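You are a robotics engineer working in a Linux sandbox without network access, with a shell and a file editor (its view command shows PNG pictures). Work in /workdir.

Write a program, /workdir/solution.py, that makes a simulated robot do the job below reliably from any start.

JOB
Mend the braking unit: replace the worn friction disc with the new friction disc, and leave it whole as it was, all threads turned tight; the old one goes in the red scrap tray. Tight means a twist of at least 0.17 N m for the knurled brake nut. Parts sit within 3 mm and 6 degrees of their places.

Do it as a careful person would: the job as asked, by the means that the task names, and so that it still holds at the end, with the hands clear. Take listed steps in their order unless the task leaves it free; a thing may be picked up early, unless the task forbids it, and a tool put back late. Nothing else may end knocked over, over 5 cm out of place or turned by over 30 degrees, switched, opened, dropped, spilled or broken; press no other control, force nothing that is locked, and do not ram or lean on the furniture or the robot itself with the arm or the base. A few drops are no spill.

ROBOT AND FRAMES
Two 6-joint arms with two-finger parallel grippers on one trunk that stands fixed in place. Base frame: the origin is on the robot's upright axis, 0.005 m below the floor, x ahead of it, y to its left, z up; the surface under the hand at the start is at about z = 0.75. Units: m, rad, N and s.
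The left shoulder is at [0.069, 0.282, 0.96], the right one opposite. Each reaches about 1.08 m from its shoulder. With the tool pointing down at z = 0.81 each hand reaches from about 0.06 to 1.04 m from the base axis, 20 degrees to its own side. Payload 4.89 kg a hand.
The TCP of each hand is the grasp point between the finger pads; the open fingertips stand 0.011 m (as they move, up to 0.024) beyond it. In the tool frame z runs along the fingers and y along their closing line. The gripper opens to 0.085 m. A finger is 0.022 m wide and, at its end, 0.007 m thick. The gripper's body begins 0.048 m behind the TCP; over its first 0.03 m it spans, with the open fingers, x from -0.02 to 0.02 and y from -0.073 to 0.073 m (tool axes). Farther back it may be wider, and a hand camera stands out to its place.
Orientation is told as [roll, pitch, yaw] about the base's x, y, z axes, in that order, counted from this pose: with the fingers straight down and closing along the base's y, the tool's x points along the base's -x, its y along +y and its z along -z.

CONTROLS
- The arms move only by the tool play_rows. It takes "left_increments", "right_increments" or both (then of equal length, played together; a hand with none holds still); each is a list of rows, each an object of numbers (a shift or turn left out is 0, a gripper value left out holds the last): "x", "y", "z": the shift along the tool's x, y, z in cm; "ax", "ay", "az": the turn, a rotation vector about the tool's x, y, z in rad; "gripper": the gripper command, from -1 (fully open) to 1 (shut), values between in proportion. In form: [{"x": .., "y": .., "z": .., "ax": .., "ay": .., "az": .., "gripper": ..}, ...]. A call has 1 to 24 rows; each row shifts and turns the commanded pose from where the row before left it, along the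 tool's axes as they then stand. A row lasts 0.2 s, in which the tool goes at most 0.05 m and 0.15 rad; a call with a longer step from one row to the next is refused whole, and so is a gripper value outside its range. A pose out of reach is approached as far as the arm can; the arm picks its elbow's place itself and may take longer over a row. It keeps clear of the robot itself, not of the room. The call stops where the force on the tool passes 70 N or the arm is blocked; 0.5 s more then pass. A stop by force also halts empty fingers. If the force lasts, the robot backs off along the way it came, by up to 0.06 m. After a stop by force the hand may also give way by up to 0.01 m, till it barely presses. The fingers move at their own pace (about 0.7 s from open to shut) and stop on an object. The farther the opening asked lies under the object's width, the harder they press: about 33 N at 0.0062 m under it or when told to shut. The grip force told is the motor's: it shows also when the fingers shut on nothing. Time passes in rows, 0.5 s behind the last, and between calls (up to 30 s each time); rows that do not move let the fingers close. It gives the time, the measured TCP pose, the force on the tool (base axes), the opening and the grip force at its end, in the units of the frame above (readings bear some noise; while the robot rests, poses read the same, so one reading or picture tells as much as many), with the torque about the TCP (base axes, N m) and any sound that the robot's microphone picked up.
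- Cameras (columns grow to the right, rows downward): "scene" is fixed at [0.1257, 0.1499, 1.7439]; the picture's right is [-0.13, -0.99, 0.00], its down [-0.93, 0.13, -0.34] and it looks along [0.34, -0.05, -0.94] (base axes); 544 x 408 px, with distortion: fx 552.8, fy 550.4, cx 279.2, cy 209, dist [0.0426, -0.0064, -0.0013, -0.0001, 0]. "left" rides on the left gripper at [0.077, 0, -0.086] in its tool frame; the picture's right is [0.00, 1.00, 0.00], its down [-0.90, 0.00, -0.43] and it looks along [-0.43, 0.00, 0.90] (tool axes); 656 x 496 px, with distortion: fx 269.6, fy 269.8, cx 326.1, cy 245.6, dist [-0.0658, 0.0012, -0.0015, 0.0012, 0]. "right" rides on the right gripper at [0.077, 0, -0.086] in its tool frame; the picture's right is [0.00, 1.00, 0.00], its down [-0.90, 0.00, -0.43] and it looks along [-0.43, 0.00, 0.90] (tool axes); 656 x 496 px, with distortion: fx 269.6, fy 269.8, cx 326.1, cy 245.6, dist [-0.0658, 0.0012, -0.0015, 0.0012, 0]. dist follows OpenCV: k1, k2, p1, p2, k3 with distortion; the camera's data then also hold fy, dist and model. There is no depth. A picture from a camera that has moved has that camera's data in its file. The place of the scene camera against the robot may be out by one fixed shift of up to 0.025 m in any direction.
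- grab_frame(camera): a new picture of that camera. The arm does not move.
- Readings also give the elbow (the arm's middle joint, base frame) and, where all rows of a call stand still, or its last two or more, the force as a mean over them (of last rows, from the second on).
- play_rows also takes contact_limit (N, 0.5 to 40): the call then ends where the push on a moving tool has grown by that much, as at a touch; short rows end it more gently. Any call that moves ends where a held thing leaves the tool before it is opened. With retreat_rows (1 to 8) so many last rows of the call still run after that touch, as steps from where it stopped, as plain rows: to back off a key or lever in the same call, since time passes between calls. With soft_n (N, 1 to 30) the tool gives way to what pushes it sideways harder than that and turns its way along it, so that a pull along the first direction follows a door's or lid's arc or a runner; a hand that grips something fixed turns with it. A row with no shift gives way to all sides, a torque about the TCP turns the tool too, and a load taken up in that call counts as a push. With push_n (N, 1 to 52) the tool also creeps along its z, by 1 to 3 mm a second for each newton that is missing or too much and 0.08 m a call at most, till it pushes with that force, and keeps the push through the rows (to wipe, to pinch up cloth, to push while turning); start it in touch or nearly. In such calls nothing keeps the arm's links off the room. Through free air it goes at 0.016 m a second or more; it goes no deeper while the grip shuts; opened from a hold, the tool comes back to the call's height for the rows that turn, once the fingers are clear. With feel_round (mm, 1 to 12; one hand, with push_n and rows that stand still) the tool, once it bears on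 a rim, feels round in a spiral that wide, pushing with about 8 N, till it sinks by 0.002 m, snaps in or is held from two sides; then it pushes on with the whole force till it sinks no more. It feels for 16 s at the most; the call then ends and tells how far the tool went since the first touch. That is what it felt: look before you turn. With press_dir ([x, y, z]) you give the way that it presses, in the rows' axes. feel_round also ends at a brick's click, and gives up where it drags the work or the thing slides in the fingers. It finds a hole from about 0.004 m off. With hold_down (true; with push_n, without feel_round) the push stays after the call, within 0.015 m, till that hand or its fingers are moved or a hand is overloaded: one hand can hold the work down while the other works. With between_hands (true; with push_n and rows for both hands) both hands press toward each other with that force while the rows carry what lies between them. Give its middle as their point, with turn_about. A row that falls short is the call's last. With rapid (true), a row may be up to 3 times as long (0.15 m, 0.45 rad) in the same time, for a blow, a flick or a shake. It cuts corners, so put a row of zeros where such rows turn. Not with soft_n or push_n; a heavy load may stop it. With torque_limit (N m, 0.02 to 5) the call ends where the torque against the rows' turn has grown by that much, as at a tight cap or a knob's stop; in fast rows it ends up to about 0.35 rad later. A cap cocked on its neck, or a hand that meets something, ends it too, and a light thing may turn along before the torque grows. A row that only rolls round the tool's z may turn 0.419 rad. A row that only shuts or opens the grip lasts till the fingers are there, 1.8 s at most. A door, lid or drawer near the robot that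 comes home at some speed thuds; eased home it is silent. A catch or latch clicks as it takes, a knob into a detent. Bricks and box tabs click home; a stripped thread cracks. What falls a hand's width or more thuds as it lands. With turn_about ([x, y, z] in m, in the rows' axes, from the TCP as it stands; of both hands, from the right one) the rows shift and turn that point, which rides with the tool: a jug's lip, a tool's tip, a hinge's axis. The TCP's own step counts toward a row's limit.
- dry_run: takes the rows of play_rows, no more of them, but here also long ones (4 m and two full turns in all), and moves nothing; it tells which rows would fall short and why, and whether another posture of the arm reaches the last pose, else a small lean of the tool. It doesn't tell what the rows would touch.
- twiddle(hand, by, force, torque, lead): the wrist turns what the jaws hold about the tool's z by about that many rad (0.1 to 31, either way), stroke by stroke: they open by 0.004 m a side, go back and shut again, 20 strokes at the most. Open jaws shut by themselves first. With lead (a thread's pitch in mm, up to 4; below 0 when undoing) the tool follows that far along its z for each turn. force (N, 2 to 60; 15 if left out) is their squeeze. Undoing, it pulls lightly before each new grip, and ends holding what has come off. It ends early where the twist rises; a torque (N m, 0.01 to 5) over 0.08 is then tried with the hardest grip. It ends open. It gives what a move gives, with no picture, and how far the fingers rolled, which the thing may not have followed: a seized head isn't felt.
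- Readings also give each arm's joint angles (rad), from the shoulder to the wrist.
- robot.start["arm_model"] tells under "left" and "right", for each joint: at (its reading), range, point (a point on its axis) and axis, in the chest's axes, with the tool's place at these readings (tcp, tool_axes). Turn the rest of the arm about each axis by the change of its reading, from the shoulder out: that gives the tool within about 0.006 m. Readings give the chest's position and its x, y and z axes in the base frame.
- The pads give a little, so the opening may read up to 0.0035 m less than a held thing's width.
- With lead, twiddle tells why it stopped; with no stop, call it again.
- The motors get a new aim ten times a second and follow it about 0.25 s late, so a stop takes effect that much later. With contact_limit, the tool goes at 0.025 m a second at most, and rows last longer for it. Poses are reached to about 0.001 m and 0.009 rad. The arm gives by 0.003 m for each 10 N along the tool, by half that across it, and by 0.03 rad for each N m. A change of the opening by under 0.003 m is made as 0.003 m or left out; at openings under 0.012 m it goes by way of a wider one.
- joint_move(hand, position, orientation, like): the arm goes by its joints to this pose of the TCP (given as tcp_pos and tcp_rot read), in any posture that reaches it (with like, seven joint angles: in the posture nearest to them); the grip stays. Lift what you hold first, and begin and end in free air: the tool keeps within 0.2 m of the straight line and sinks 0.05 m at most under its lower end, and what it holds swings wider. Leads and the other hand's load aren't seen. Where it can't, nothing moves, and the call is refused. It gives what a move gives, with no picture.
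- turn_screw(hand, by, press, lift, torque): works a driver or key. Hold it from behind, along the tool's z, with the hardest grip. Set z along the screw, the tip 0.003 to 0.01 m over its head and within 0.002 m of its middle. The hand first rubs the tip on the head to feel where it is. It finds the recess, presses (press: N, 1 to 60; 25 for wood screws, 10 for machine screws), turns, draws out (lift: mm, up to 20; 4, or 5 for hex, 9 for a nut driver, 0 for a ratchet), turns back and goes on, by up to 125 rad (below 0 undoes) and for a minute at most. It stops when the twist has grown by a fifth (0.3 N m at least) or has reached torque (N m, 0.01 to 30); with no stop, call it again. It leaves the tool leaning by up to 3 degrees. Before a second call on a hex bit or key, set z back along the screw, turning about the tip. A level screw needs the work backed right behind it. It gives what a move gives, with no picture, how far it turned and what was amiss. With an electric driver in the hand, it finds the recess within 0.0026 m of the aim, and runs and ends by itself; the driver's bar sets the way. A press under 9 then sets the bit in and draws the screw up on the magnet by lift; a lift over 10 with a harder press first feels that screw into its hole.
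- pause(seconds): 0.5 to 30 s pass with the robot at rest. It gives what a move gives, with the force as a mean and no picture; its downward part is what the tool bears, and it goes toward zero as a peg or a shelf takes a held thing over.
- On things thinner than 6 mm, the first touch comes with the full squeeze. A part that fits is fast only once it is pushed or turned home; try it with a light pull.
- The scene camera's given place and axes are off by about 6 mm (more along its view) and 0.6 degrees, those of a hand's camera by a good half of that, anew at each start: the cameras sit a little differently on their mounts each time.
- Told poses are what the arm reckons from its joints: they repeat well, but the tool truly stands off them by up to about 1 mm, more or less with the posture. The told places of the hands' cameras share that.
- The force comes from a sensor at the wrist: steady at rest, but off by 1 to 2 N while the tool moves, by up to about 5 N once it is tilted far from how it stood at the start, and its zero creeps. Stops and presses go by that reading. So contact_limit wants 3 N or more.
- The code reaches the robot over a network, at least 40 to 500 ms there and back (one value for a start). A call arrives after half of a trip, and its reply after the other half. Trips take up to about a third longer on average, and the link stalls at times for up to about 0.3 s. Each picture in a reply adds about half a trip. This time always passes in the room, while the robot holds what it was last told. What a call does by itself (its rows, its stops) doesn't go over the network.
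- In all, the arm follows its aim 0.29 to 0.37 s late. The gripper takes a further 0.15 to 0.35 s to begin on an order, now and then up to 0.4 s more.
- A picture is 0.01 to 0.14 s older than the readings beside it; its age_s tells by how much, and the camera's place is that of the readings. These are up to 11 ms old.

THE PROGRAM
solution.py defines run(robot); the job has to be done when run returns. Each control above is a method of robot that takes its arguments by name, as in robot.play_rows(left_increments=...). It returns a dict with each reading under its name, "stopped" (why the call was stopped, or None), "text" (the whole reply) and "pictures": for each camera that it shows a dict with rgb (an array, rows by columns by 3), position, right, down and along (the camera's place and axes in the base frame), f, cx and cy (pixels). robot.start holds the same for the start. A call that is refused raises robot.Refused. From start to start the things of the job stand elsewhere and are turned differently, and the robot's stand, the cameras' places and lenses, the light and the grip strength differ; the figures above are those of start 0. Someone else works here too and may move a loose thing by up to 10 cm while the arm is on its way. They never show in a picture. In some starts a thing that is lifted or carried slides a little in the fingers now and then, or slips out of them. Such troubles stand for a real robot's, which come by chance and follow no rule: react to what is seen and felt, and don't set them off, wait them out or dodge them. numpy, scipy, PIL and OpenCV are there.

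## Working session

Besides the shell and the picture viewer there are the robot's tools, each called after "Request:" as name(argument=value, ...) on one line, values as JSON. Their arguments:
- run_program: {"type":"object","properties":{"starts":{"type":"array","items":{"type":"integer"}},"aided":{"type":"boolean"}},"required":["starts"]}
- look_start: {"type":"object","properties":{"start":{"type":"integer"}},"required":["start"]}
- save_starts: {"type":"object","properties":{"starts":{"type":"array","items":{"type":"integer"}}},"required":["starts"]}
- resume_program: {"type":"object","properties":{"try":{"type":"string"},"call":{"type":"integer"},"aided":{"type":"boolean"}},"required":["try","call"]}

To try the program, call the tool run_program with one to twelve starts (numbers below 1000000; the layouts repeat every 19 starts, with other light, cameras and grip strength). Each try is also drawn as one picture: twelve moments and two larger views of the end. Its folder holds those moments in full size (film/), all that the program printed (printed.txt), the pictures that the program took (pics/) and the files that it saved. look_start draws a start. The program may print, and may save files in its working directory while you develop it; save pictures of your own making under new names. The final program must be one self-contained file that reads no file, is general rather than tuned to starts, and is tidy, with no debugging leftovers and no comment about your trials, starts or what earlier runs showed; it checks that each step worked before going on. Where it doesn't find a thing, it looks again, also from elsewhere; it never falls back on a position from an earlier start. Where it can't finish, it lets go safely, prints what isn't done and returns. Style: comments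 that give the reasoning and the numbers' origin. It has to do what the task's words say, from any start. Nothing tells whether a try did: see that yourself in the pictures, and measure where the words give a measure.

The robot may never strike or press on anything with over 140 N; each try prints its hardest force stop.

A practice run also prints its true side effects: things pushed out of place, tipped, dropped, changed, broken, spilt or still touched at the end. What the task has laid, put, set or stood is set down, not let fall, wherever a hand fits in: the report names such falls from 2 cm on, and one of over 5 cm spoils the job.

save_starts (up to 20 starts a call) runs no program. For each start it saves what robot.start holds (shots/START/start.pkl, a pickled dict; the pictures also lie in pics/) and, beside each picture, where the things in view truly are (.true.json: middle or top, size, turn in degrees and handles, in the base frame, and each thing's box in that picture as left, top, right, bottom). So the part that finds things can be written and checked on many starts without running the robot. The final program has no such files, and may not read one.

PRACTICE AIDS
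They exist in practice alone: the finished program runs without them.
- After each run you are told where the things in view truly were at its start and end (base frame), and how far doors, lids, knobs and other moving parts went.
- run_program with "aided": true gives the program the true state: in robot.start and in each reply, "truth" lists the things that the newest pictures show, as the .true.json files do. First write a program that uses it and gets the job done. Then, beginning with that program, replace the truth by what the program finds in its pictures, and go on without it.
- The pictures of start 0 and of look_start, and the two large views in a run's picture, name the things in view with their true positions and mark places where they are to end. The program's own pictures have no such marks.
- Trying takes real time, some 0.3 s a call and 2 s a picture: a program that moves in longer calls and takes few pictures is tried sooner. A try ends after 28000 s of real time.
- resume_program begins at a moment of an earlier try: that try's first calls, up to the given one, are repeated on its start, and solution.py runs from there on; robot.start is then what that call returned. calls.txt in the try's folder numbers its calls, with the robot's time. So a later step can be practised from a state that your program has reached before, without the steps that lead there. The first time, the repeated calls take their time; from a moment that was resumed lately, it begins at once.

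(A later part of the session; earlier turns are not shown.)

```bash
cd /workdir && cat dev/p5_handle.py
```

```text
# --------------------------------------------------------------------------------------- handling

OPENING = 0.014     # the open jaws pass a part by 7 mm a side
TURNS = np.radians(np.arange(0, 360, 15))

# Where a pad may bear on a part: from the pad's middle line, and from the fingertip.  The pad's
# corners serve a leaning hand, whose lowest edge has to stay off the part's shoulder.
PAD_PLACES = [(0, 0.01), (0, 0.007), (0, 0.0035),
              *[(side * x, z) for x, z in ((0.0055, 0.0055), (0.004, 0.0025), (0.007, 0.003), (0.0085, 0.002))
                for side in (-1, 1)]]

Choice = namedtuple("Choice", "grasp width merit")     # the grasp is the hand's pose in the part's frame

# The plate's rim is too thin to stand on; let go at a tilt under 84 degrees, it settles on its foot.
PLATE_TIPS = 1.4


def leans(rest):
    """Angles between fingers and a part's axis at which it can be set down so tilted, the easiest first."""
    angles = sorted(np.linspace(0, np.pi, 49), key=lambda angle: abs(angle - rest))
    return [angle for angle in angles if abs(angle - rest) < MOST_LEAN]


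def resting(kind, grip, rest):
    """The least leaning pose of the hand that rests its load on the origin, so tilted."""
    lean = pose(turn=tipping(grip, rest))
    return pose(-np.r_[apply(lean @ grip, kind.middle)[:2], kind.extent(lean @ grip)[0]]) @ lean


@cache
def grasps(kind, grip, lean, rest):
    """The hand's poses in a part's frame for a grip and a lean, each with its pad's depth.

    The fingers keep off the part's other faces and, when it is set down so tilted, off the table.
    """
    if grip.slope and not np.isclose(lean, LIES):   # end to end, a lean is the same as a turn
        return []
    # A flat pad meets a hollow wall with its edges first, so that is tried with the jaws wider.
    fingers, found = hand_balls(grip.width + (0.01 if grip.offset else 0.005)), []
    for (x, z), side in product(PAD_PLACES, (-1, 1) if lean else (1,)):
        grasp = (pose((0, grip.offset, grip.height), (grip.slope, 0, 0)) @ pose(turn=(0, side * lean, 0))
                 @ pose((-x, 0, fingertip(grip.width) - z)))
        at_rest = resting(kind, np.linalg.inv(grasp), tilt_of(grasp) if rest is None else rest)
        if (np.min(kind.gaps(apply(grasp, fingers[:, :3]), np.eye(4)) - fingers[:, 3]) > 0.0018
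                and tilt_of(at_rest) < MOST_LEAN and lowest_point(at_rest, grip.width) > 0.001):
            found.append((grasp, z - abs(x) / 2))
    return found


class Handler(Finder):
    """Takes parts up, sets them down and lowers them into their seats.

    A fallen part is righted a quarter turn at a time: a hand that leans by 45 degrees takes it,
    spins it by half a turn, and sets it down.
    """

    def __init__(self, robot):
        super().__init__(robot)
        self.blocked = []           # the last grasps that met something unseen

    def rests(self, part):
        """The tilts at which to set a part down, the best first; None is just as it is held."""
        return STANDS, PLATE_TIPS if part is self.plate else LIES, None

    def was_blocked(self, hand):
        return any(flat_distance(hand, other) < 0.02 and abs(hand[:3, 1] @ other[:3, 1]) > 0.85
                   for other in self.blocked)

    def clutter_beside(self, part):
        """Gives a function of a grasp: the share of the fingertips that is over neither part nor table."""
        if part in self.fitted or not part.handled:
            return lambda choice: 0.0
        step, middle = 0.001, apply(part.frame, part.kind.middle)
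        grid = level_grid(middle, self.table, 0.12, step)
        own = np.linalg.norm(grid[..., :2] - middle[:2], axis=2) < part.kind.radius + 0.004
        free = own | bare_table(self.close_views, grid, ~own)[0]

        def share(choice):
            balls = hand_balls(choice.width + OPENING)
            tips = apply(part.frame @ choice.grasp, balls[balls[:, 2] < balls[0, 2] + 0.01, :3])
            columns, rows = np.round((tips - grid[0, 0])[:, :2] / step).astype(int).T
            return 1 - free[rows, columns].mean()
        return share

    def clear_of(self, hand, top):
        """A hand's pose drawn back along its fingers till they are 10 mm or more over this height."""
        return self.arm.within_reach(hand @ pose(max(top + 0.036 - hand[2, 3], 0.02) / hand[2, 2] * UP))

    def room_at(self, hand, gap, part, frame, lift=0.03):
        """The room for a hand at a part and on its way there; none where the arm falls short."""
        if hand[2, 2] < np.cos(MOST_LEAN) or not (self.arm.reaches(hand) and self.arm.reaches(raised(hand, lift))):
            return -np.inf
        return min(self.clearance(place, gap, part)
                   for place in (hand, self.clear_of(hand, part.kind.extent(frame)[1])))

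    def grasp_choices(self, part, frames, lift, rests):
        """Lists of grasps that work with a part in all these poses, the least leaning first."""
        level = np.arctan2(frames[0][2, 1], frames[0][2, 0] + 1e-3)     # the jaws close level at this turn
        turns = [upright((0, 0, 0), level + turn) for turn in TURNS]
        for rest, grip in product(rests, part.kind.grips):
            for lean in leans(tilt_of(frames[0]) if rest is None else rest):
                choices = []
                for (grasp, depth), turn in product(grasps(part.kind, grip, lean, rest), turns):
                    hands = [frame @ turn @ grasp for frame in frames]
                    room = min(self.room_at(hand, grip.width + OPENING, part, frame, lift)
                               for hand, frame in zip(hands, frames))
                    if room > 0.0015 and not self.was_blocked(hands[0]):
                        effort = max(abs(self.arm.posture(hand).wrist) + 3 * tilt_of(hand) for hand in hands)
                        merit = min(room, 0.01) + 1.5 * depth - 0.002 * effort
                        choices.append(Choice(turn @ grasp, grip.width, merit))
                if choices:
                    yield choices

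    def plan_grasp(self, part, lift, goal=None):
        """The best grasp with which the arm can lift a part, and set it on a goal."""
        frames = [part.frame] if goal is None or tilt_of(part.frame) > 0.3 else [part.frame, goal]
        clutter, bests = self.clutter_beside(part), []
        for choices in self.grasp_choices(part, frames, max(lift, 0.03), self.rests(part)):
            bests.append(max(choices, key=lambda choice: choice.merit - 0.06 * clutter(choice)))
            if clutter(bests[-1]) < 0.15:
                break
        if not bests:
            self.blocked = []
            raise Mishap(f"the fingers cannot get at {part.name}")
        return min(bests, key=lambda choice: round(clutter(choice), 1))

    def pick(self, part, lift, goal=None):
        """Take a part from where it was just seen, and lift it."""
        arm, shape = self.arm, part.kind.shape
        grasp, width, _ = self.plan_grasp(part, lift, goal)
        arm.jaws(width + OPENING)
        self.travel(self.clear_of(part.frame @ grasp, part.kind.extent(part.frame)[1]))
        if part not in self.fitted:
            view = arm.look()
            frame = fit(shape, part.frame, [*self.close_views, view], [0.002, 0.002, 0.001, 0, 0, 0],
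                        reaches=(5, 3, 2, 1.5))[0]
            if match(shape, frame, [view], reach=2.5) < 0.45:
                raise Mishap(f"{part.name} has been moved")
            part.frame = frame
        hand = part.frame @ grasp
        if arm.feel(hand[:3, 3] - arm.aim[:3, 3], 8) and arm.hand[2, 3] > hand[2, 3] + 0.003:
            self.blocked = [*self.blocked[-1:], hand]
            raise Mishap(f"the fingers met something beside {part.name}")

        arm.jaws(0)
        part.handled = True
        if abs(arm.gap - width) > 0.003:
            arm.jaws(width + OPENING)
            raise Mishap(f"the jaws missed {part.name}")
        # The jaws centre the part along their line; in the other ways it stays where it was.
        arm.load, arm.grip = part, pose(relative(arm.hand, hand)[:3, 3] * (1, 0, 1)) @ np.linalg.inv(grasp)
        self.fitted.discard(part)
        # The cover is a push fit; the unit's weight of some 40 N holds against that pull.
        if arm.feel(lift * UP, 36 if part is self.cover else 20):
            arm.jaws(width + OPENING)
            raise Mishap(f"{part.name} catches on something")

    def check_grip(self, view):
        """Measure how the load sits in the jaws; True if it has slid since it was last seen."""
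        kind = self.arm.load.kind
        expected, axes = view.hand @ self.arm.grip, view.hand[:3, :3]
        spin = 0.03 if kind.period else 0
        frame = fit(kind.shape, expected, [view], [0.002, 0.001, 0, 0, 0, spin], axes, held=True,
                    reaches=(4, 3, 2, 1.5))[0]
        slid = (match(kind.shape, frame, [view], held=True, reach=1.5) < SEEN
                or np.linalg.norm(frame[:3, 3] - expected[:3, 3]) > 0.0015)
        if slid:    # it may be anywhere down the pads, and may have swung about the jaws' line
            frames = [fit(kind.shape, view.hand @ raised(self.arm.grip, -slide), [view],
                          [0.005, 0.0005, 0.003, 0.01, swing, spin], axes, held=True)[0]
                      for slide, swing in product(np.arange(0, 0.021, 0.004), (0.01, 0.2))]
            frame = max(frames, key=lambda frame: match(kind.shape, frame, [view], held=True))
        if match(kind.shape, frame, [view], held=True, reach=1.5) > SEEN:
            self.arm.grip = relative(view.hand, frame)
        return slid

    def hand_for(self, frame):
        """The hand's pose that gives its load this pose."""
        return frame @ np.linalg.inv(self.arm.grip)

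    def let_go(self):
        arm, part = self.arm, self.arm.load
        arm.jaws(arm.gap + OPENING)
        arm.move(self.clear_of(arm.aim, part.kind.extent(part.frame)[1]), 0.02, settle=True)

    def placing(self, spots):
        """The hand's pose that sets its load down on the first of some spots that will do.

        The load is stood up if the grasp allows it.  Else it is laid with its top toward the
        shoulder, as far as that goes, and where the next grasp can take it further.
        """
        arm, part = self.arm, self.arm.load
        rests = self.rests(part)
        for (rest, next_rests), spot in product(((STANDS, ()), (rests[1], rests[:1]), (rests[1], rests[1:2]),
                                                 (None, rests[:2]), (None, ())), spots):
            at_rest = resting(part.kind, arm.grip, tilt_of(arm.grip) if rest is None else rest)
            hands = [hand for hand in (arm.facing(spot, yaw) @ at_rest for yaw in TURNS)
                     if self.room_at(hand, arm.gap + OPENING, part, hand @ arm.grip) > -0.001]
            if hands and rest in (STANDS, PLATE_TIPS):
                return min(hands, key=lambda hand: abs(arm.posture(hand).wrist))
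            if hands:
                # A little off the arm's heading, as the last joint stops short of half a turn.
                hand = min(hands, key=lambda hand: (hand @ arm.grip)[:3, 2] @ arm.facing(spot, 0.26)[:3, 0])
                if not next_rests or any(self.grasp_choices(part, [hand @ arm.grip], 0.03, next_rests)):
                    return hand
        raise Mishap(f"there is no room to set {part.name} down")

    def set_down(self, spots):
        """Lower the load on to one of some spots till it bears there, and let go."""
        arm = self.arm
        hand = self.placing(spots)
        self.travel(raised(hand, 0.03))
        if self.check_grip(arm.look()):
            hand = self.placing(spots)
            self.travel(raised(hand, 0.03))
        for force in (4, 6):        # a first stop in mid-air may be the force reading's noise
            touched = arm.feel((hand[2, 3] - 0.012 - arm.aim[2, 3]) * UP, force, fine=0.02)
            if arm.hand[2, 3] < hand[2, 3] + 0.003:
                break
        if not touched or arm.hand[2, 3] > hand[2, 3] + 0.012:
            raise Mishap(f"the place for {arm.load.name} is not clear")
        self.let_go()

    def park(self):
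        """Set the load down on a free spot; if none is known, look over the table for one."""
        if not self.overviews:
            self.look_for_room(self.arm.load)
        try:
            self.set_down(self.free_spots(self.arm.load))
        except Mishap:
            self.overviews = []
            raise

    def holds_squarely(self):
        """Whether the load is held by its top.  The wrist spins a nut, which has to lie on its axis."""
        arm, grip = self.arm, self.arm.load.kind.grips[0]
        lean, offset = (0.02, 0.0015) if arm.load.kind is NUT else (0.25, 0.01)
        return (tilt_of(arm.grip) < lean and abs(apply(arm.grip, grip.height * UP)[0]) < offset
                and abs(arm.gap - grip.width) < 0.003)

    def fetch(self, part, lift, goal=None):
        """Take up a loose part squarely by its top, standing it up or bringing it nearer first."""
        for _ in range(7):
            self.locate(part)
            if tilt_of(part.frame) > 0.5 or not self.arm.reaches(self.arm.facing(part.frame[:3, 3])):
                self.look_for_room(part)
            self.pick(part, lift, goal)
            if self.holds_squarely():
                return
            self.park()
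        raise Mishap(f"{part.name} cannot be gripped squarely")

    def lower_on(self, part, rest, clear, turn):
        """Lower the load over its seat, till its foot stands `rest` over that.

        `clear` is the height from which it is aimed, just over what it has to slip on to, and
        `turn` its turn against the seat.
        """
        arm = self.arm

        def target(height, nudge=0.0):
            return self.hand_for(raised(self.seat(part), height) @ upright((0, 0, 0), turn + nudge))

        # The pointed studs and shaft guide a part from 2 mm off, but hardly turn it.
        for nudge in (0, 0, 0.05, -0.05, 0.1, -0.1) if part is self.new else (0, 0, 0):
            self.travel(self.at_height(target(clear), self.travel_height(target(clear))))
            view = arm.look()
            if self.check_grip(view) and not (self.holds_squarely() and arm.reaches(target(clear))):
                raise Mishap(f"{part.name} has slid in the fingers")
            self.sight_unit(view)
            self.travel(target(clear, nudge))
            for force in (5, 9):
                arm.feel((target(rest)[2, 3] - 0.004 - arm.aim[2, 3]) * UP, force, fine=0.03)
                excess = arm.hand[2, 3] - target(rest)[2, 3]
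                if abs(excess) < 0.002:
                    return
                if excess < 0:
                    break
            arm.move(raised(arm.aim, clear - rest - excess), 0.01)
        raise Mishap(f"{part.name} does not go on")
```

```bash
cd /workdir && cat dev/p4_find.py
```

```text
# ---------------------------------------------------------------------------------------- finding

SURVEY_HEIGHT = 0.32    # the fingertips clear the leaflet, which stands 0.265 m high
LOOKING_GAP = 0.07      # the camera sees a whole part between the fingers


class Part:
    """A loose thing, its seat in the unit's frame, and where it was last seen or put."""

    def __init__(self, name, kind, seat=None):
        self.name, self.kind, self.seat = name, kind, seat
        self.frame, self.handled = None, False


class Finder:
    """Keeps track of the unit and the parts, and takes the hand about without meeting them."""

    def __init__(self, robot):
        self.robot, self.arm = robot, Arm(robot, "left")
        self.table = 0.75           # as told, till the cover has been touched
        self.unit = None
        self.cover = Part("the cover", COVER, (0, 0, COVER_SEAT))
        self.plate = Part("the pressure plate", PLATE, (0, 0, PLATE_SEAT))
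        self.worn = Part("the worn disc", WORN_DISC, (0, 0, DISC_SEAT))
        self.new = Part("the new disc", NEW_DISC, (0, 0, DISC_SEAT))
        self.nuts = [Part(f"nut {number}", NUT, (*stud, NUT_SEAT)) for number, stud in enumerate(STUDS, 1)]
        self.tray = Part("the scrap tray", TRAY)
        self.parts = [self.cover, self.plate, self.worn, self.new, self.tray, *self.nuts]
        self.fitted = {self.cover, self.plate, self.worn, *self.nuts}
        self.close_views = []       # of the part that was located last
        self.overviews = []         # of the table round the unit

    def seat(self, part):
        return self.unit @ pose(part.seat)

    def others(self, part):
        return [other for other in self.parts if other is not part and other.frame is not None]

    def travel_height(self, hand=np.eye(4)):
        """The TCP's height at which a hand so turned, and its load, pass 15 mm over all parts."""
        arm, lowest = self.arm, lowest_point(hand, 0)
        tops = [part.kind.extent(part.frame)[1] for part in self.others(arm.load)]
        if arm.load:
            lowest = min(lowest, arm.load.kind.extent(hand @ arm.grip)[0])
        return max([self.table + NUT_SEAT + NUT.height, *tops]) + 0.015 + hand[2, 3] - lowest

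    def at_height(self, hand, height):
        return self.arm.within_reach(raised(hand, height - hand[2, 3]))

    def travel(self, target):
        """Go up, across and down to a pose, and come to rest there."""
        arm = self.arm
        step = 0.03 if arm.load else 0.045
        if flat_distance(arm.aim, target) > 0.02 or np.linalg.norm(turn_of(relative(arm.aim, target))) > 0.4:
            ends = arm.aim, target
            height = max(max(end[2, 3], self.travel_height(end)) for end in ends)
            for end in ends:
                if end[2, 3] < height - 0.002:
                    arm.move(self.at_height(end, height), step)
        arm.move(target, step, settle=True)

    def look_from(self, position, wrist=0.0):
        self.travel(self.arm.within_reach(self.arm.facing(position, wrist)))
        return self.arm.look()

    def clearance(self, hand, gap, part):
        """How far hand and wrist stay from the table, the unit and all parts but this one."""
        balls = hand_balls(gap)
        centres = np.vstack([apply(hand, balls[:, :3]), self.arm.posture(hand).joints])
        gaps = [centres[:, 2] - self.table, distances(centres, UNIT_SOLIDS, self.unit),
                *[other.kind.gaps(centres, other.frame) for other in self.others(part)]]
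        return float(np.min(gaps - np.r_[balls[:, 3], 0.065, 0.065]))

    # ---- the unit

    def find_cover(self):
        """Find the closed unit roughly: in the first pictures, else from other places."""
        def views():
            if self.cover.frame is None:
                yield from map(View, self.robot.start["pictures"].values())
            else:
                yield self.look_from((*self.cover.frame[:2, 3], self.table + SURVEY_HEIGHT))
            for post in ((0.6, 0.1), (0.45, 0.5), (0.8, 0.35), (0.4, 0.05), (0.75, -0.1)):
                yield self.look_from((*post, self.table + SURVEY_HEIGHT))
                yield View(self.robot.grab_frame(camera="scene")["pictures"]["scene"])

        for view in views():
            for frame in self.covers_in(view, (0.6, 0.1), 0.6):
                return frame
        raise Mishap("the braking unit is not to be seen")

    def covers_in(self, view, centre, half):
        """The covers that stand level; those printed on the sloping leaflet do not."""
        zone = (*centre, self.table + COVER_SEAT), half, (0,)
        return [upright(frame[:3, 3], yaw_of(frame)) for frame in detect(COVER, [view], [zone])
                if tilt_of(frame) < 0.15]

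    def calibrate(self):
        """Find the unit, the table's height and the true place of the hand's camera.

        The camera's told place is some 3 mm out.  Seen from all round the cover must stay put,
        which fixes all of that but the height; a touch on the cover's knob gives the height.
        """
        arm, cover, top = self.arm, self.cover, Shape(COVER_TOP, COVER.shape.solids)
        arm.jaws(FULL_GAP)
        cover.frame = self.find_cover()
        view = self.look_from((*cover.frame[:2, 3], self.table + SURVEY_HEIGHT))
        for cover.frame in self.covers_in(view, cover.frame[:2, 3], 0.3):
            break
        else:
            raise Mishap("the unit is not where it seemed to be")
        knob = apply(cover.frame, COVER.height * UP)
        left = arm.facing(knob)[:3, 1]
        views = [self.look_from(knob + height * UP + aside * left, wrist) for height, aside, wrist in
                 ((0.12, 0.06, -1.9), (0.045, 0, -1.9), (0.045, 0, 0), (0.045, 0, 1.9), (0.12, -0.06, 1.9))]
        frame, nudge = fit(top, cover.frame, views, [0.02, 0.02, 0.02, 0, 0, 0.2],
                           camera_freedom=[0.004] * 3 + [0.006] * 3, reaches=(16, 16, 12, 8, 5, 3, 2, 1.5, 1.5))
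        for view in views:
            view.camera = view.camera @ nudge
        if min(match(top, frame, [view]) for view in views) < 0.7:
            raise Mishap("the pictures of the cover do not agree")
        arm.correction, cover.frame = arm.correction @ nudge, frame

        self.touch_knob()
        error = self.height_over_knob()
        arm.move(raised(arm.aim, 0.016))
        arm.correction = relative(arm.told_mount, raised(arm.told_mount @ arm.correction, error))
        cover.frame = raised(frame, error)
        self.unit = raised(cover.frame, -COVER_SEAT)
        self.table = self.unit[2, 3]

    def height_over_knob(self):
        return self.arm.hand[2, 3] - fingertip(0) - self.cover.frame[2, 3] - COVER.height

    def touch_knob(self):
        """Set the shut fingertips on the cover's knob."""
        view = self.look_from(apply(self.cover.frame, (COVER.height + 0.04) * UP))
        if match(COVER.shape, self.cover.frame, [view], reach=3.0) < SEEN:
            raise Mishap("the unit has been moved")
        self.arm.jaws(0)
        if not self.arm.feel(-0.028 * UP, 4, fine=0.024) or abs(self.height_over_knob()) > 0.011:
            raise Mishap("the cover's knob was not felt where it was seen")

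    def unit_kind(self):
        return unit_kind(self.worn in self.fitted or self.new in self.fitted, self.plate in self.fitted,
                         [number for number, nut in enumerate(self.nuts) if nut in self.fitted])

    def sight_unit(self, view):
        """Bring the unit's pose up to date from a picture; it is not bolted to the table."""
        kind, height = (COVER, COVER_SEAT) if self.cover in self.fitted else (self.unit_kind(), 0)
        guess = raised(self.unit, height)
        frame = fit(kind.shape, guess, [view], [0.003, 0.003, 0, 0, 0, 0.02], reaches=(5, 3, 2, 1.5))[0]
        if match(kind.shape, frame, [view]) < SEEN:
            found = detect(kind, [view], [(guess[:3, 3], 0.25, (0,))], yaw_of(guess), loose=False)
            if not found:
                return False
            frame = found[0]
        self.unit = raised(frame, -height)
        for part in self.fitted:
            part.frame = self.seat(part)
        return True

    def locate_unit(self):
        """Look at the unit from straight over it, and give that view."""
        self.arm.jaws(LOOKING_GAP)
        for rise, wrist in ((0, 0), (0, 0), (0.1, 0), (0, 0.8), (0.15, -0.8), (0, -0.8), (0, 0)):
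            before = self.unit
            view = self.look_from((*before[:2, 3], self.travel_height() + rise), wrist)
            if self.sight_unit(view) and rise == 0 and flat_distance(before, self.unit) < 0.015:
                return view
        # A loose part that was last known over the unit may lie on it and hide it.
        if any(flat_distance(part.frame, self.unit) < 0.1 for part in self.others(None) if part not in self.fitted):
            return view
        raise Mishap("the unit is not to be seen")

    def is_seated(self, part, view):
        """Whether a picture shows a part in its seat, by a good margin on 3 mm and 6 degrees."""
        seat, shape = self.seat(part), part.kind.shape
        frame = fit(shape, seat, [view], [0.003, 0.003, 0, 0, 0, 0.1], reaches=(5, 3, 2, 1.5))[0]
        error = relative(seat, frame)
        return (match(shape, frame, [view]) > SEEN and np.linalg.norm(error[:3, 3]) < 0.0022
                and abs(yaw_of(error)) < np.radians(4.5))

    def nut_rise(self, nut, view):
        """How high over its seat a nut is seen on its stud, or None if it is not there."""
        frames = [raised(self.seat(nut), rise) for rise in np.arange(-0.001, 0.009, 0.0005)]
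        frame = max(frames, key=lambda frame: match(NUT.shape, frame, [view], reach=1.5))
        frame = fit(NUT.shape, frame, [view], [0, 0, 0.002, 0, 0, 0], reaches=(2, 1.5))[0]
        seen = match(NUT.shape, frame, [view], reach=2.0) > 0.7     # a bare stud has round outlines too
        return frame[2, 3] - self.seat(nut)[2, 3] if seen else None

    # ---- loose parts

    def search(self, part, views, around, half):
        """The poses at which views show a part about a place, save where its twins stand.

        A part that has been handled may have fallen, to the table or on the unit, and tumbled.
        """
        zones = [((*around[:2, 3], self.table), half, (0,))]
        if part.handled:
            zones += [(self.unit[:3, 3], 0.11, np.arange(0.008, 0.11, 0.012))]
        twins = [other.frame for other in self.others(part) if other.kind is part.kind]
        yaw = 0.0 if part.frame is None else yaw_of(part.frame)
        return [frame for frame in detect(part.kind, views, zones, yaw, tumbled=part.handled)
                if part.kind.extent(frame)[0] > self.table - 0.006
                and all(np.linalg.norm(apply(frame - twin, part.kind.middle)) > 0.015 for twin in twins)]

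    def survey(self, part):
        """Guesses at where a part is, from pairs of high pictures all round the unit.

        The search for the tray begins on the right hand's side, any other on the left hand's.
        """
        height = self.table + SURVEY_HEIGHT
        over_unit, side = self.arm.facing((*self.unit[:2, 3], height)), -1 if part is self.tray else 1
        posts = [] if part.frame is None else [(*part.frame[:2, 3], height)]
        posts += [apply(over_unit, (ahead, side * aside, 0)) for ahead, aside in
                  ((0.03, 0.28), (0.03, -0.28), (-0.15, 0), (0.22, 0.2), (0.22, -0.2), (-0.1, 0.5), (-0.1, -0.5))]
        for post, wrist in product(posts, (0, 1.3)):
            centre = self.arm.within_reach(self.arm.facing(post))
            views = [self.look_from(apply(centre, (0, aside, 0)), wrist) for aside in (-0.06, 0.06)]
            yield from self.search(part, views, centre, 0.45)

    def inspect(self, part, guess):
        """Look for a part at and round a guess, from three sides; True if it was found.

        Turning the wrist swings the camera by 0.15 m, which gives heights to a millimetre.
        """
        for _ in range(3):
            over = *apply(guess, part.kind.middle)[:2], self.travel_height()
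            side = np.copysign(1.5, self.arm.wrist)
            views = self.close_views = [self.look_from(over, wrist) for wrist in (side, 0, -side)]
            frame = refine(part.kind, guess, views, loose=True)
            if (not is_seen(part.kind, frame, views) or tilt_of(relative(guess, frame)) > 0.15
                    or np.linalg.norm(apply(frame - guess, part.kind.middle)) > 0.008):
                frame = next(iter(self.search(part, views, guess, 0.2)), None)
            if frame is None:
                return False
            part.frame = frame
            if flat_distance(frame, guess) < 0.04 and over[2] < self.travel_height() + 0.02:
                return True
            guess = frame
        return False

    def locate(self, part):
        """Find a loose part: where it was last, else round there, else all about the unit."""
        self.arm.jaws(LOOKING_GAP)
        guesses = chain([] if part.frame is None else [part.frame], self.survey(part))
        if not any(self.inspect(part, guess) for guess in guesses):
            raise Mishap(f"{part.name} is not to be seen")

    # ---- room on the table

    def look_for_room(self, part):
        """Look over the table, from more places if need be, till a few spots are known for a part."""
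        over_unit = self.arm.facing((*self.unit[:2, 3], self.table + SURVEY_HEIGHT))
        self.overviews = []
        for post in ((-0.06, 0), (-0.1, -0.15), (-0.1, 0.15), (-0.28, 0)):
            self.overviews.append(self.look_from(apply(over_unit, (*post, 0))))
            # A part that has to be turned over needs more choice, as the hand will lean far.
            if len(self.free_spots(part)) > (40 if tilt_of(part.frame) > 0.5 else 4):
                return

    def free_spots(self, part):
        """Places on bare table near the unit, in easy reach, with room for part and hand."""
        step = 0.004
        grid = level_grid(self.unit[:3, 3], self.table, 0.55, step)

        def away_from(place):
            return np.linalg.norm(grid[..., :2] - place[:2], axis=2)

        def depth(region):
            return cv2.distanceTransform(np.uint8(region), cv2.DIST_L2, 5) * step

        from_unit = away_from(self.unit[:3, 3])
        known, in_sight = bare_table(self.overviews, grid, (from_unit > 0.1) & (from_unit < 0.17))
        known |= from_unit < 0.105
        # The table is convex, so it ends where the hull of its bare part does.
        patches = cv2.connectedComponents(np.uint8(known))[1]
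        known = patches == patches[from_unit < 0.1][0]
        hull = cv2.convexHull(cv2.findNonZero(np.uint8(known)))
        inland = depth(cv2.fillConvexPoly(np.uint8(~in_sight), hull, 1))

        allowed = (from_unit > 0.165) & (np.abs(away_from(self.arm.base) - 0.61) < 0.27)
        cost = from_unit - 0.8 * np.minimum(inland, 0.4)    # round parts are best kept far from the edge
        for other in self.others(part):
            if other not in self.fitted:
                apart = away_from(apply(other.frame, other.kind.middle))
                allowed &= apart > other.kind.radius + part.kind.radius + 0.04
                known |= apart < other.kind.radius + 0.02
                if self.cover in (part, other):     # the camera hangs low enough to meet the cover
                    cost -= 6 * np.minimum(apart, 0.14)
        room = depth(known & (from_unit < 0.54))
        allowed &= room > max(part.kind.radius + 0.025, 0.05)
        cost = np.where(allowed, cost - 3 * np.minimum(room, 0.11), np.inf)     # the camera stands out 0.11 m
        spots = []
        while np.isfinite(cost.min()):
            spots.append(grid[np.unravel_index(cost.argmin(), cost.shape)])
            cost[away_from(spots[-1]) < 0.03] = np.inf
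        return spots
```

```bash
cd /workdir && cat dev/p6_job.py dev/p3_arm.py
```

```text
# ---------------------------------------------------------------------------------------- the job

TIGHT = 0.17                # N m, from the task
TWIST_WANTED = 0.21         # over that by three times the torque reading's noise
STROKE = 2 * WRIST_SWING
STROKE_RISE = STROKE / (2 * np.pi) * PITCH
COVER_PROUD = 0.0012        # the cover stops so far short of its seat till it is pressed
TRIES = 6


class Job(Handler):
    """The steps of the job.  Each begins by looking, so that it can be taken again after a mishap."""

    def __init__(self, robot):
        super().__init__(robot)
        self.idle_arm = Arm(robot, "right")

    # ---- the threads

    def turning_height(self):
        """The TCP's height at which the fingertips sweep 3 mm over the plate's collar."""
        return self.table + PLATE_SEAT + PLATE.height + 0.003 + fingertip(NUT_WIDTH)

    def straddle(self, nut, wrist):
        """Bring the open fingers down beside a nut on its stud."""
        arm = self.arm
        grasp = arm.facing((*self.seat(nut)[:2, 3], self.turning_height()), wrist)
        arm.play(arm.jaw_rows(NUT_WIDTH + 0.011) + arm.roll_rows(wrist - arm.wrist))
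        self.travel(raised(grasp, 0.02))
        if arm.feel(grasp[:3, 3] - arm.aim[:3, 3], 8):
            raise Mishap(f"the fingers met something beside {nut.name}")

    def leave_studs(self):
        """Rise from a stud, gently at first, and unwind the wrist."""
        arm = self.arm
        arm.move(raised(arm.aim, 0.004 if arm.load else 0.02), 0.02)
        arm.move(self.at_height(arm.aim, self.travel_height()), 0.02)
        arm.play(arm.roll_rows(-arm.wrist))

    def regrip(self, wrist):
        """Open by 5 mm a side, swing the wrist back to this angle and shut again."""
        arm = self.arm
        swing = arm.roll_rows(wrist - arm.wrist, self.turning_height() - arm.aim[2, 3])
        arm.play(arm.jaw_rows(NUT_WIDTH + 0.01) + swing + arm.jaw_rows(0))

    def turn_nut(self, nut, angle, step=0.4, **options):
        """Turn the gripped nut, following its thread; True if the twist ended the stroke."""
        arm = self.arm
        if abs(arm.gap - NUT_WIDTH) > 0.003:
            raise Mishap(f"the jaws have lost {nut.name}")
        return arm.play(arm.roll_rows(angle, angle / (2 * np.pi) * PITCH, step), rapid=step > 0.15, **options)

    def unscrew(self, nut, rise):
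        """Undo a nut in strokes of the wrist till a light pull lifts it off the stud."""
        arm = self.arm
        self.straddle(nut, -WRIST_SWING)
        arm.jaws(0)
        self.fitted.discard(nut)
        nut.handled = True
        while rise < THREAD + 3 * STROKE_RISE:
            self.turn_nut(nut, STROKE)
            rise += STROKE_RISE
            if rise > THREAD:
                before, nut.frame = arm.aim, raised(self.seat(nut), min(rise, THREAD + STROKE_RISE))
                if not arm.feel(0.006 * UP, 6, fine=0.006):
                    arm.load, arm.grip = nut, pose((nut.frame[2, 3] - before[2, 3]) * UP)
                    return
                arm.move(before)
            self.regrip(-WRIST_SWING)
        raise Mishap(f"{nut.name} has not come off")

    def start_thread(self, nut):
        """Set the held nut on its stud and turn it under a light push till it cannot be lifted."""
        arm = self.arm
        clear = STUD_TOP - NUT_SEAT + 0.004
        self.travel(arm.within_reach(arm.facing((*self.seat(nut)[:2, 3], self.travel_height()), arm.wrist)))
        for _ in range(3):
            arm.play(arm.roll_rows(WRIST_SWING - arm.wrist))
            self.lower_on(nut, THREAD, clear, yaw_of(nut.frame) - yaw_of(self.unit))
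            arm.move(raised(arm.aim, -0.0012))      # the arm's give makes that a push of 4 N
            self.turn_nut(nut, -STROKE, torque_limit=0.12)
            arm.move(raised(arm.aim, 0.0012))
            before = arm.aim
            if arm.feel(0.005 * UP, 5, fine=0.005):
                arm.load = None
                arm.move(before)
                return
        raise Mishap(f"the thread of {nut.name} does not catch")

    def run_down(self, nut, rise):
        """Spin a started nut down: fast while there is thread to spare, then slowly to its stop."""
        while rise > -0.002:
            self.regrip(WRIST_SWING)
            if self.turn_nut(nut, -STROKE, 0.4 if rise > 1.5 * STROKE_RISE else 0.14, torque_limit=0.1):
                if rise > 0.0025:
                    raise Mishap(f"{nut.name} jams on its thread")
                return
            rise -= STROKE_RISE
        raise Mishap(f"{nut.name} does not come to a stop")

    def tighten(self, nut):
        """Turn on in small steps till the wrist, at rest, bears the twist wanted; give that twist.

        The twist grows by about 0.6 N m a radian, so a step adds 0.03 N m.  The second highest
        reading counts, so that one noisy reading cannot pass a loose nut.
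        """
        arm = self.arm
        readings = [0.0, 0.0]
        for _ in range(3):
            arm.play(arm.jaw_rows(NUT_WIDTH + 0.01) + arm.roll_rows(max(-1.0 - arm.wrist, 0)) + [{"x": 0.0}] * 4)
            zero = arm.twist
            arm.jaws(0)
            for _ in range(14):
                self.turn_nut(nut, -0.05, 0.1)
                readings = sorted(readings + [arm.twist - zero])
                if readings[-2] >= TWIST_WANTED:
                    return readings[-2]
        return readings[-2]

    # ---- taking apart

    def clear_the_way(self):
        """Draw the right hand back in front of its shoulder: the left needs its room at the tray."""
        self.idle_arm.move(upright(self.idle_arm.base + (0.34, -0.12, 0.22), yaw_of(self.idle_arm.aim)))

    def take_off(self, part, lift, goal=None):
        """Take a part out of its seat, or from wherever a mishap has left it."""
        if self.is_seated(part, self.locate_unit()) or part in self.fitted:
            self.fitted.add(part)
            part.frame = self.seat(part)
        else:
            self.locate(part)
        if goal is not None:        # it will come there turned as the arm turns on the way
            swing = yaw_of(self.arm.facing(goal)) - yaw_of(self.arm.facing(part.frame[:3, 3]))
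            goal = upright(goal, yaw_of(part.frame) + swing)
        self.pick(part, lift, goal)

    def remove(self, part, top):
        """Lift a part over things that reach up to `top`, and park it."""
        self.look_for_room(part)
        self.take_off(part, top + 0.008 - part.seat[2])
        self.park()

    def find_nuts(self):
        """The cover looks the same both ways round; the nuts tell which way the unit stands."""
        view = self.locate_unit()
        turned = [self.unit @ upright((0, 0, 0), turn) for turn in (0, np.pi)]
        scores = [np.mean([match(NUT.shape, unit @ pose(nut.seat), [view], reach=2.0) for nut in self.nuts])
                  for unit in turned]
        if max(scores) < SEEN:
            raise Mishap("the three nuts are not to be seen")
        if scores[1] > scores[0]:
            self.unit, self.cover.frame = turned[1], self.cover.frame @ upright((0, 0, 0), np.pi)

    def remove_nut(self, nut):
        self.look_for_room(nut)
        rise = self.nut_rise(nut, self.locate_unit())
        if rise is None and nut not in self.fitted:
            self.locate(nut)
            self.pick(nut, 0.012)
        else:
            self.unscrew(nut, 0 if nut in self.fitted else rise)
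            self.leave_studs()
        self.park()

    def tray_spot(self):
        return np.array([*self.tray.frame[:2, 3], self.table + TRAY_FLOOR])

    def scrap_worn_disc(self):
        arm, tray = self.arm, self.tray
        self.locate(tray)
        self.take_off(self.worn, 0.04, self.tray_spot())
        while tilt_of(arm.grip) > MOST_LEAN:
            self.park()
            self.take_off(self.worn, 0.04, self.tray_spot())
        hand = self.placing([self.tray_spot()])
        self.travel(self.at_height(hand, self.travel_height(hand)))
        zone = (*tray.frame[:2, 3], self.table), 0.25, (0,)
        tray.frame = next(iter(detect(TRAY, [arm.look()], [zone], yaw_of(tray.frame), loose=False)), tray.frame)
        self.set_down([self.tray_spot()])

        self.locate(self.worn)
        x, y, z = apply(relative(tray.frame, self.worn.frame), WORN_DISC.middle)
        if max(abs(x), abs(y)) > 0.04 or z > 0.02 or match(TRAY.shape, tray.frame, self.close_views, reach=4.0) < SEEN:
            raise Mishap("the worn disc is not in the tray")

    # ---- putting together

    def install(self, part, top, rest=0.0):
        """Put a part into its seat, over things that reach up to `top`."""
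        arm, clear = self.arm, top + 0.005 - part.seat[2]
        view = self.locate_unit()
        if flat_distance(part.frame, self.unit) > 0.05 or not self.is_seated(part, view):
            self.fetch(part, *((0.012, None) if part is self.new else (clear, self.seat(part))))
            # Cover and plate go back turned as they were; the new disc fits in six turns.
            turns = np.arange(6) * part.kind.period if part is self.new else [0.0]
            hands = [self.hand_for(raised(self.seat(part), clear) @ upright((0, 0, 0), turn)) for turn in turns]
            efforts = [abs(arm.posture(hand).wrist) + 10 * (not arm.reaches(hand)) for hand in hands]
            self.lower_on(part, rest, clear, turns[np.argmin(efforts)])
            self.let_go()
            arm.jaws(LOOKING_GAP)
            if not self.is_seated(part, self.look_from((*self.unit[:2, 3], self.travel_height()))):
                raise Mishap(f"{part.name} does not sit right")
        self.fitted.add(part)

    def install_nut(self, nut):
        arm = self.arm
        rise = self.nut_rise(nut, self.locate_unit())
        if rise is None:
            self.fetch(nut, 0.012)
        elif rise > 0.0015:         # left loose or jammed on the stud by an earlier go
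            self.unscrew(nut, rise)
        if arm.load:
            self.start_thread(nut)
            rise = THREAD - STROKE_RISE
        else:
            self.straddle(nut, WRIST_SWING)
        self.run_down(nut, rise)
        twist = self.tighten(nut)
        arm.jaws(NUT_WIDTH + 0.011)
        self.leave_studs()
        rise = self.nut_rise(nut, self.locate_unit())
        if rise is None or rise > 0.0015 or twist < TIGHT + 0.015:
            raise Mishap(f"{nut.name} is not down and tight ({twist:.2f} N m)")
        self.fitted.add(nut)
        print(f"{nut.name} is down and holds {twist:.2f} N m")

    def press_cover(self):
        """Press the cover till it snaps home.  Push fits take 45 N at most; a step adds under 10 N."""
        arm = self.arm
        self.locate_unit()
        self.touch_knob()
        start, zero = arm.aim, arm.push
        for _ in range(10):
            arm.move(raised(arm.aim, -0.003))
            if "snap" in arm.text or arm.push - zero > 46:
                break
        home, push = "snap" in arm.text or self.height_over_knob() < COVER_PROUD / 3, arm.push - zero
        arm.move(raised(start, 0.016), 0.01)
        if not home:
            raise Mishap("the cover does not go home")
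        print(f"the cover is home, pressed with {push:.0f} N")

    # ---- the whole

    def withdraw(self):
        self.arm.move(self.at_height(self.arm.aim, self.table + SURVEY_HEIGHT))

    def rise(self):
        """Feel the way up to the travel height; False if something holds the hand back."""
        arm = self.arm
        shift = self.at_height(arm.aim, self.travel_height(arm.aim))[:3, 3] - arm.aim[:3, 3]
        return shift[2] < 0.002 or not arm.feel(shift, 15)

    def free_hand(self):
        """After a mishap: set down what is still held, and rise clear with open jaws."""
        arm = self.arm
        if arm.load and self.rise():
            self.park()
        arm.jaws(min(arm.gap + 0.012, FULL_GAP))
        self.rise()

    def attempt(self, title, action):
        """Take a step, again and again if need be; True once it has worked."""
        for count in range(TRIES):
            try:
                if count:
                    self.free_hand()
                action()
                return True
            except (Mishap, self.robot.Refused) as mishap:
                print(f"{title}: {mishap}")
        return False

    def steps(self):
        nut_top = NUT_SEAT + NUT.height
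        return [("clear the way", self.clear_the_way),
                ("find the unit", self.calibrate),
                ("find the new disc", partial(self.locate, self.new)),
                ("find the scrap tray", partial(self.locate, self.tray)),
                ("take the cover off", partial(self.remove, self.cover, nut_top)),
                ("find the nuts", self.find_nuts),
                *[(f"undo {nut.name}", partial(self.remove_nut, nut)) for nut in self.nuts],
                ("take the pressure plate off", partial(self.remove, self.plate, STUD_TOP)),
                ("put the worn disc in the scrap tray", self.scrap_worn_disc),
                ("fit the new disc", partial(self.install, self.new, STUD_TOP)),
                ("fit the pressure plate", partial(self.install, self.plate, STUD_TOP)),
                *[(f"fit and tighten {nut.name}", partial(self.install_nut, nut)) for nut in self.nuts],
                ("fit the cover", partial(self.install, self.cover, nut_top, COVER_PROUD)),
                ("press the cover home", self.press_cover),
                ("take the hand away", self.withdraw)]

    def run(self):
        steps = self.steps()
        while steps and self.attempt(*steps[0]):
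            steps.pop(0)
        if steps:
            print("Not done: " + "; ".join(title for title, _ in steps))
            self.attempt("let go", self.free_hand)
            self.attempt("take the hand away", self.withdraw)
        else:
            print("Done: the new disc is in, the nuts are tight, the cover is on, the worn disc is in the tray.")


def run(robot):
    Job(robot).run()

# ---------------------------------------------------------------------------------------- the arm
# A hand's frame is its TCP with the orientation as the robot tells it: with the fingers down its
# z points up, the jaws close along its y, and the camera sits on its -x side.

TO_TOOL = np.array([-1.0, 1.0, -1.0])
FINGER_HALF_WIDTH = 0.011
FULL_GAP = 0.085
WRIST_SWING = 2.8       # the last joint's stops are at 3.05 rad
MOST_LEAN = 0.92        # leaning farther toward the shoulder, the wrist's housing nears the table

Posture = namedtuple("Posture", "heading stretch wrist joints")


def fingertip(gap):
    """How far the tips stand beyond the TCP: 11 mm open, 24 mm shut, swinging on 57 mm links."""
    return 0.024 - 0.057 + np.sqrt(0.057 ** 2 - (gap / 2 - 0.0055) ** 2)


def thickness(above_tip):
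    """A finger is 7 mm thick at its end; from 12 mm above that its linkage spreads outward."""
    return 0.007 + 0.8 * np.maximum(above_tip - 0.012, 0)


@cache
def hand_balls(gap):
    """Balls (x, y, z, radius) that stand for the fingers' edges, the knuckles, palm and camera."""
    finger = np.array([(x * FINGER_HALF_WIDTH, gap / 2 + y, above - fingertip(gap), 0)
                       for above in np.arange(0, 0.037, 0.004) for y in (0, thickness(above))
                       for x in np.linspace(-1, 1, 7)] + [(0, 0.052, 0.055, 0.024)])
    return np.vstack([finger, finger * (1, -1, 1, 1), (0, 0, 0.11, 0.045), (-0.08, 0, 0.095, 0.032)])


def lowest_point(hand, gap):
    balls = hand_balls(gap)
    return np.min(apply(hand, balls[:, :3])[:, 2] - balls[:, 3])


class Mishap(Exception):
    """A step went wrong in a way that a fresh look and another go may put right."""


class Arm:
    """One arm: straight moves to poses, the jaws and the hand's camera."""

    def __init__(self, robot, side):
        self.robot, self.side = robot, side
        self.load = self.grip = None    # the part that the jaws carry, and its pose in the hand
        self.read(robot.start)
        self.aim = self.hand            # rows count from the commanded pose, so that is kept track of
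        self.told_mount = relative(self.hand, View(robot.start["pictures"][side]).camera)
        self.correction = np.eye(4)

        model = robot.start["arm_model"][side]
        point, across = np.array(model["point"]), np.array(model["axis"][1])
        self.base = point[0] + robot.start["chest position"]
        self.side_offset = (point[0] - point[6]) @ across
        self.wrist_link = abs((point[6] - point[5]) @ np.array(model["axis"][5]))
        self.hand_length = (point[5] - model["tcp"]) @ self.hand[:3, 2]
        links = np.cross(point[[3, 4]] - point[[1, 3]], across)
        self.span = np.linalg.norm(links, axis=1).sum() - 0.005     # keeps the elbow a little bent

    def read(self, reply):
        def reading(name):
            return reply[f"{self.side}_{name}"]
        self.hand = pose(reading("tcp_pos"), Rotation.from_euler("xyz", reading("tcp_rot")).as_rotvec())
        self.gap, self.wrist = reading("finger_gap"), reading("joint angles")[-1]
        self.push, self.twist, self.text = reading("ft_force")[2], reading("torque")[2], reply["text"]
        if self.load:
            self.load.frame = self.hand @ self.grip

    def posture(self, hand):
        """For a pose of the hand: the arm's heading, its stretch, the last joint's angle, and the
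        places of the two joints before that."""
        wrist = apply(hand, (0, 0, self.hand_length)) - self.base
        heading = np.arctan2(wrist[1], wrist[0]) + np.arcsin(
            np.clip(self.side_offset / np.hypot(*wrist[:2]), -1, 1))
        across = np.array([-np.sin(heading), np.cos(heading), 0])
        outward = np.cross(across, hand[:3, 2])
        outward /= np.linalg.norm(outward) + 1e-12
        fifth = wrist - self.wrist_link * outward
        fourth = fifth + self.side_offset * across
        return Posture(heading, np.linalg.norm(fourth), np.arctan2(-outward @ hand[:3, 1], outward @ hand[:3, 0]),
                       self.base + [fourth, fifth])

    def reaches(self, hand):
        """Whether the arm can take a pose.  It leans far only toward its shoulder, where the table
        is known to be free; at a stretch of 0.17 m its elbow is folded up."""
        heading, stretch, wrist, _ = self.posture(hand)
        ahead, aside, up = relative(upright((0, 0, 0), heading), hand)[:3, 2]
        return (0.17 < stretch < self.span and abs(wrist) < 3.0
                and up > np.cos(MOST_LEAN) and max(ahead, abs(aside)) < 0.38)

    def facing(self, position, wrist=0.0):
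        """The hand at a position, fingers down, with the last joint at this angle."""
        return upright(position, self.posture(upright(position)).heading + wrist)

    def within_reach(self, hand):
        """The pose itself, or the nearest one on the arm's heading that it reaches."""
        for _ in range(6):
            heading, stretch, *_ = self.posture(hand)
            lack = np.clip(stretch, 0.175, self.span) - stretch
            hand = pose((lack * np.cos(heading), lack * np.sin(heading), 0)) @ hand
        return hand

    def row_to(self, target):
        """The row that takes the aim to a pose, rounded as the robot does so as not to drift."""
        step = relative(self.aim, target)
        shift, turn = np.round(step[:3, 3], 4), np.round(turn_of(step), 3)
        self.aim = self.aim @ pose(shift, turn)
        values = np.r_[shift * TO_TOOL * 100, turn * TO_TOOL]
        return dict(zip(("x", "y", "z", "ax", "ay", "az"), values.tolist()))

    def play(self, rows, **options):
        """Play rows; True if they ended early at the touch or the twist that was asked for."""
        for first in range(0, len(rows), 24):
            reply = self.robot.play_rows(**{f"{self.side}_increments": rows[first:first + 24]}, **options)
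            self.read(reply)
            if reply["stopped"]:
                self.aim = self.hand
            # No part can be held by less than 12 mm.
            if self.load and (self.gap < 0.006 or "left the tool" in self.text):
                part, self.load = self.load, None
                raise Mishap(f"{part.name} has slipped out of the fingers")
            if reply["stopped"]:
                if "asked" not in reply["stopped"]:
                    raise Mishap(reply["stopped"])
                return True
        return False

    def move(self, target, step=0.04, settle=False):
        """Go straight to a pose, easing in and out, turning the way the last joint allows."""
        start = self.aim
        before, after = self.posture(start), self.posture(target)
        swing = after.wrist - self.wrist + wrap(after.heading - before.heading)
        swing += wrap(yaw_of(target) - yaw_of(start) - swing)
        tilt, new_tilt = (-tipping(frame, 0) for frame in (start, target))
        shift = target[:3, 3] - start[:3, 3]
        need = max(np.linalg.norm(shift) / step, np.linalg.norm([swing, *(new_tilt - tilt)]) / 0.12)
        paces = np.ones(1) if need < 0.3 else np.r_[0.35, np.ones(int(need + 0.3)), 0.35]
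        rows = [self.row_to(pose(start[:3, 3] + s * shift, tilt + s * (new_tilt - tilt))
                            @ upright((0, 0, 0), yaw_of(start) + s * swing))
                for s in np.cumsum(paces) / paces.sum()]
        self.play(rows + [{"x": 0.0}] * (2 if settle else 0))
        # At rest in free air the hand is where it is told to be, give or take the joints' friction.
        error = relative(self.aim, self.hand)
        if settle and (np.linalg.norm(error[:3, 3]) > 0.0007 or np.linalg.norm(turn_of(error)) > 0.006):
            self.aim = self.hand

    def feel(self, shift, force, fine=0.003):
        """Shift the hand till it meets a force; True if it did.  The last stretch goes slowly."""
        start, length = self.aim, np.linalg.norm(shift)
        way, coarse = shift / length, max(length - fine, 0)
        marks = np.r_[np.linspace(0, coarse, int(np.ceil(coarse / 0.008)) + 1)[1:],
                      np.linspace(coarse, length, int(np.ceil((length - coarse) / 0.0015)) + 1)[1:]]
        touched = self.play([self.row_to(pose(way * s) @ start) for s in marks], contact_limit=force)
        if touched:
            self.aim = pose(way * ((self.hand[:3, 3] - start[:3, 3]) @ way)) @ start
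        return touched

    def roll_rows(self, angle, rise=0.0, step=0.4):
        """Rows that turn the hand about its own axis; counter-clockwise from above is positive."""
        start, count = self.aim, max(1, int(np.ceil(abs(angle) / step - 0.03)))
        return [self.row_to(start @ upright((0, 0, rise * s), angle * s))
                for s in np.arange(1, count + 1) / count]

    @staticmethod
    def jaw_rows(gap):
        return [{"gripper": float(np.clip(1 - 2 * gap / FULL_GAP, -1, 1))}]

    def jaws(self, gap):
        self.load = None
        if abs(self.gap - gap) > 0.003:
            self.play(self.jaw_rows(gap))

    def look(self):
        view = View(self.robot.grab_frame(camera=self.side)["pictures"][self.side])
        view.hand, view.gap = view.camera @ np.linalg.inv(self.told_mount), self.gap
        view.camera = view.camera @ self.correction
        if self.load:
            view.load = self.load.kind.shape, view.hand @ self.grip
        return view
```

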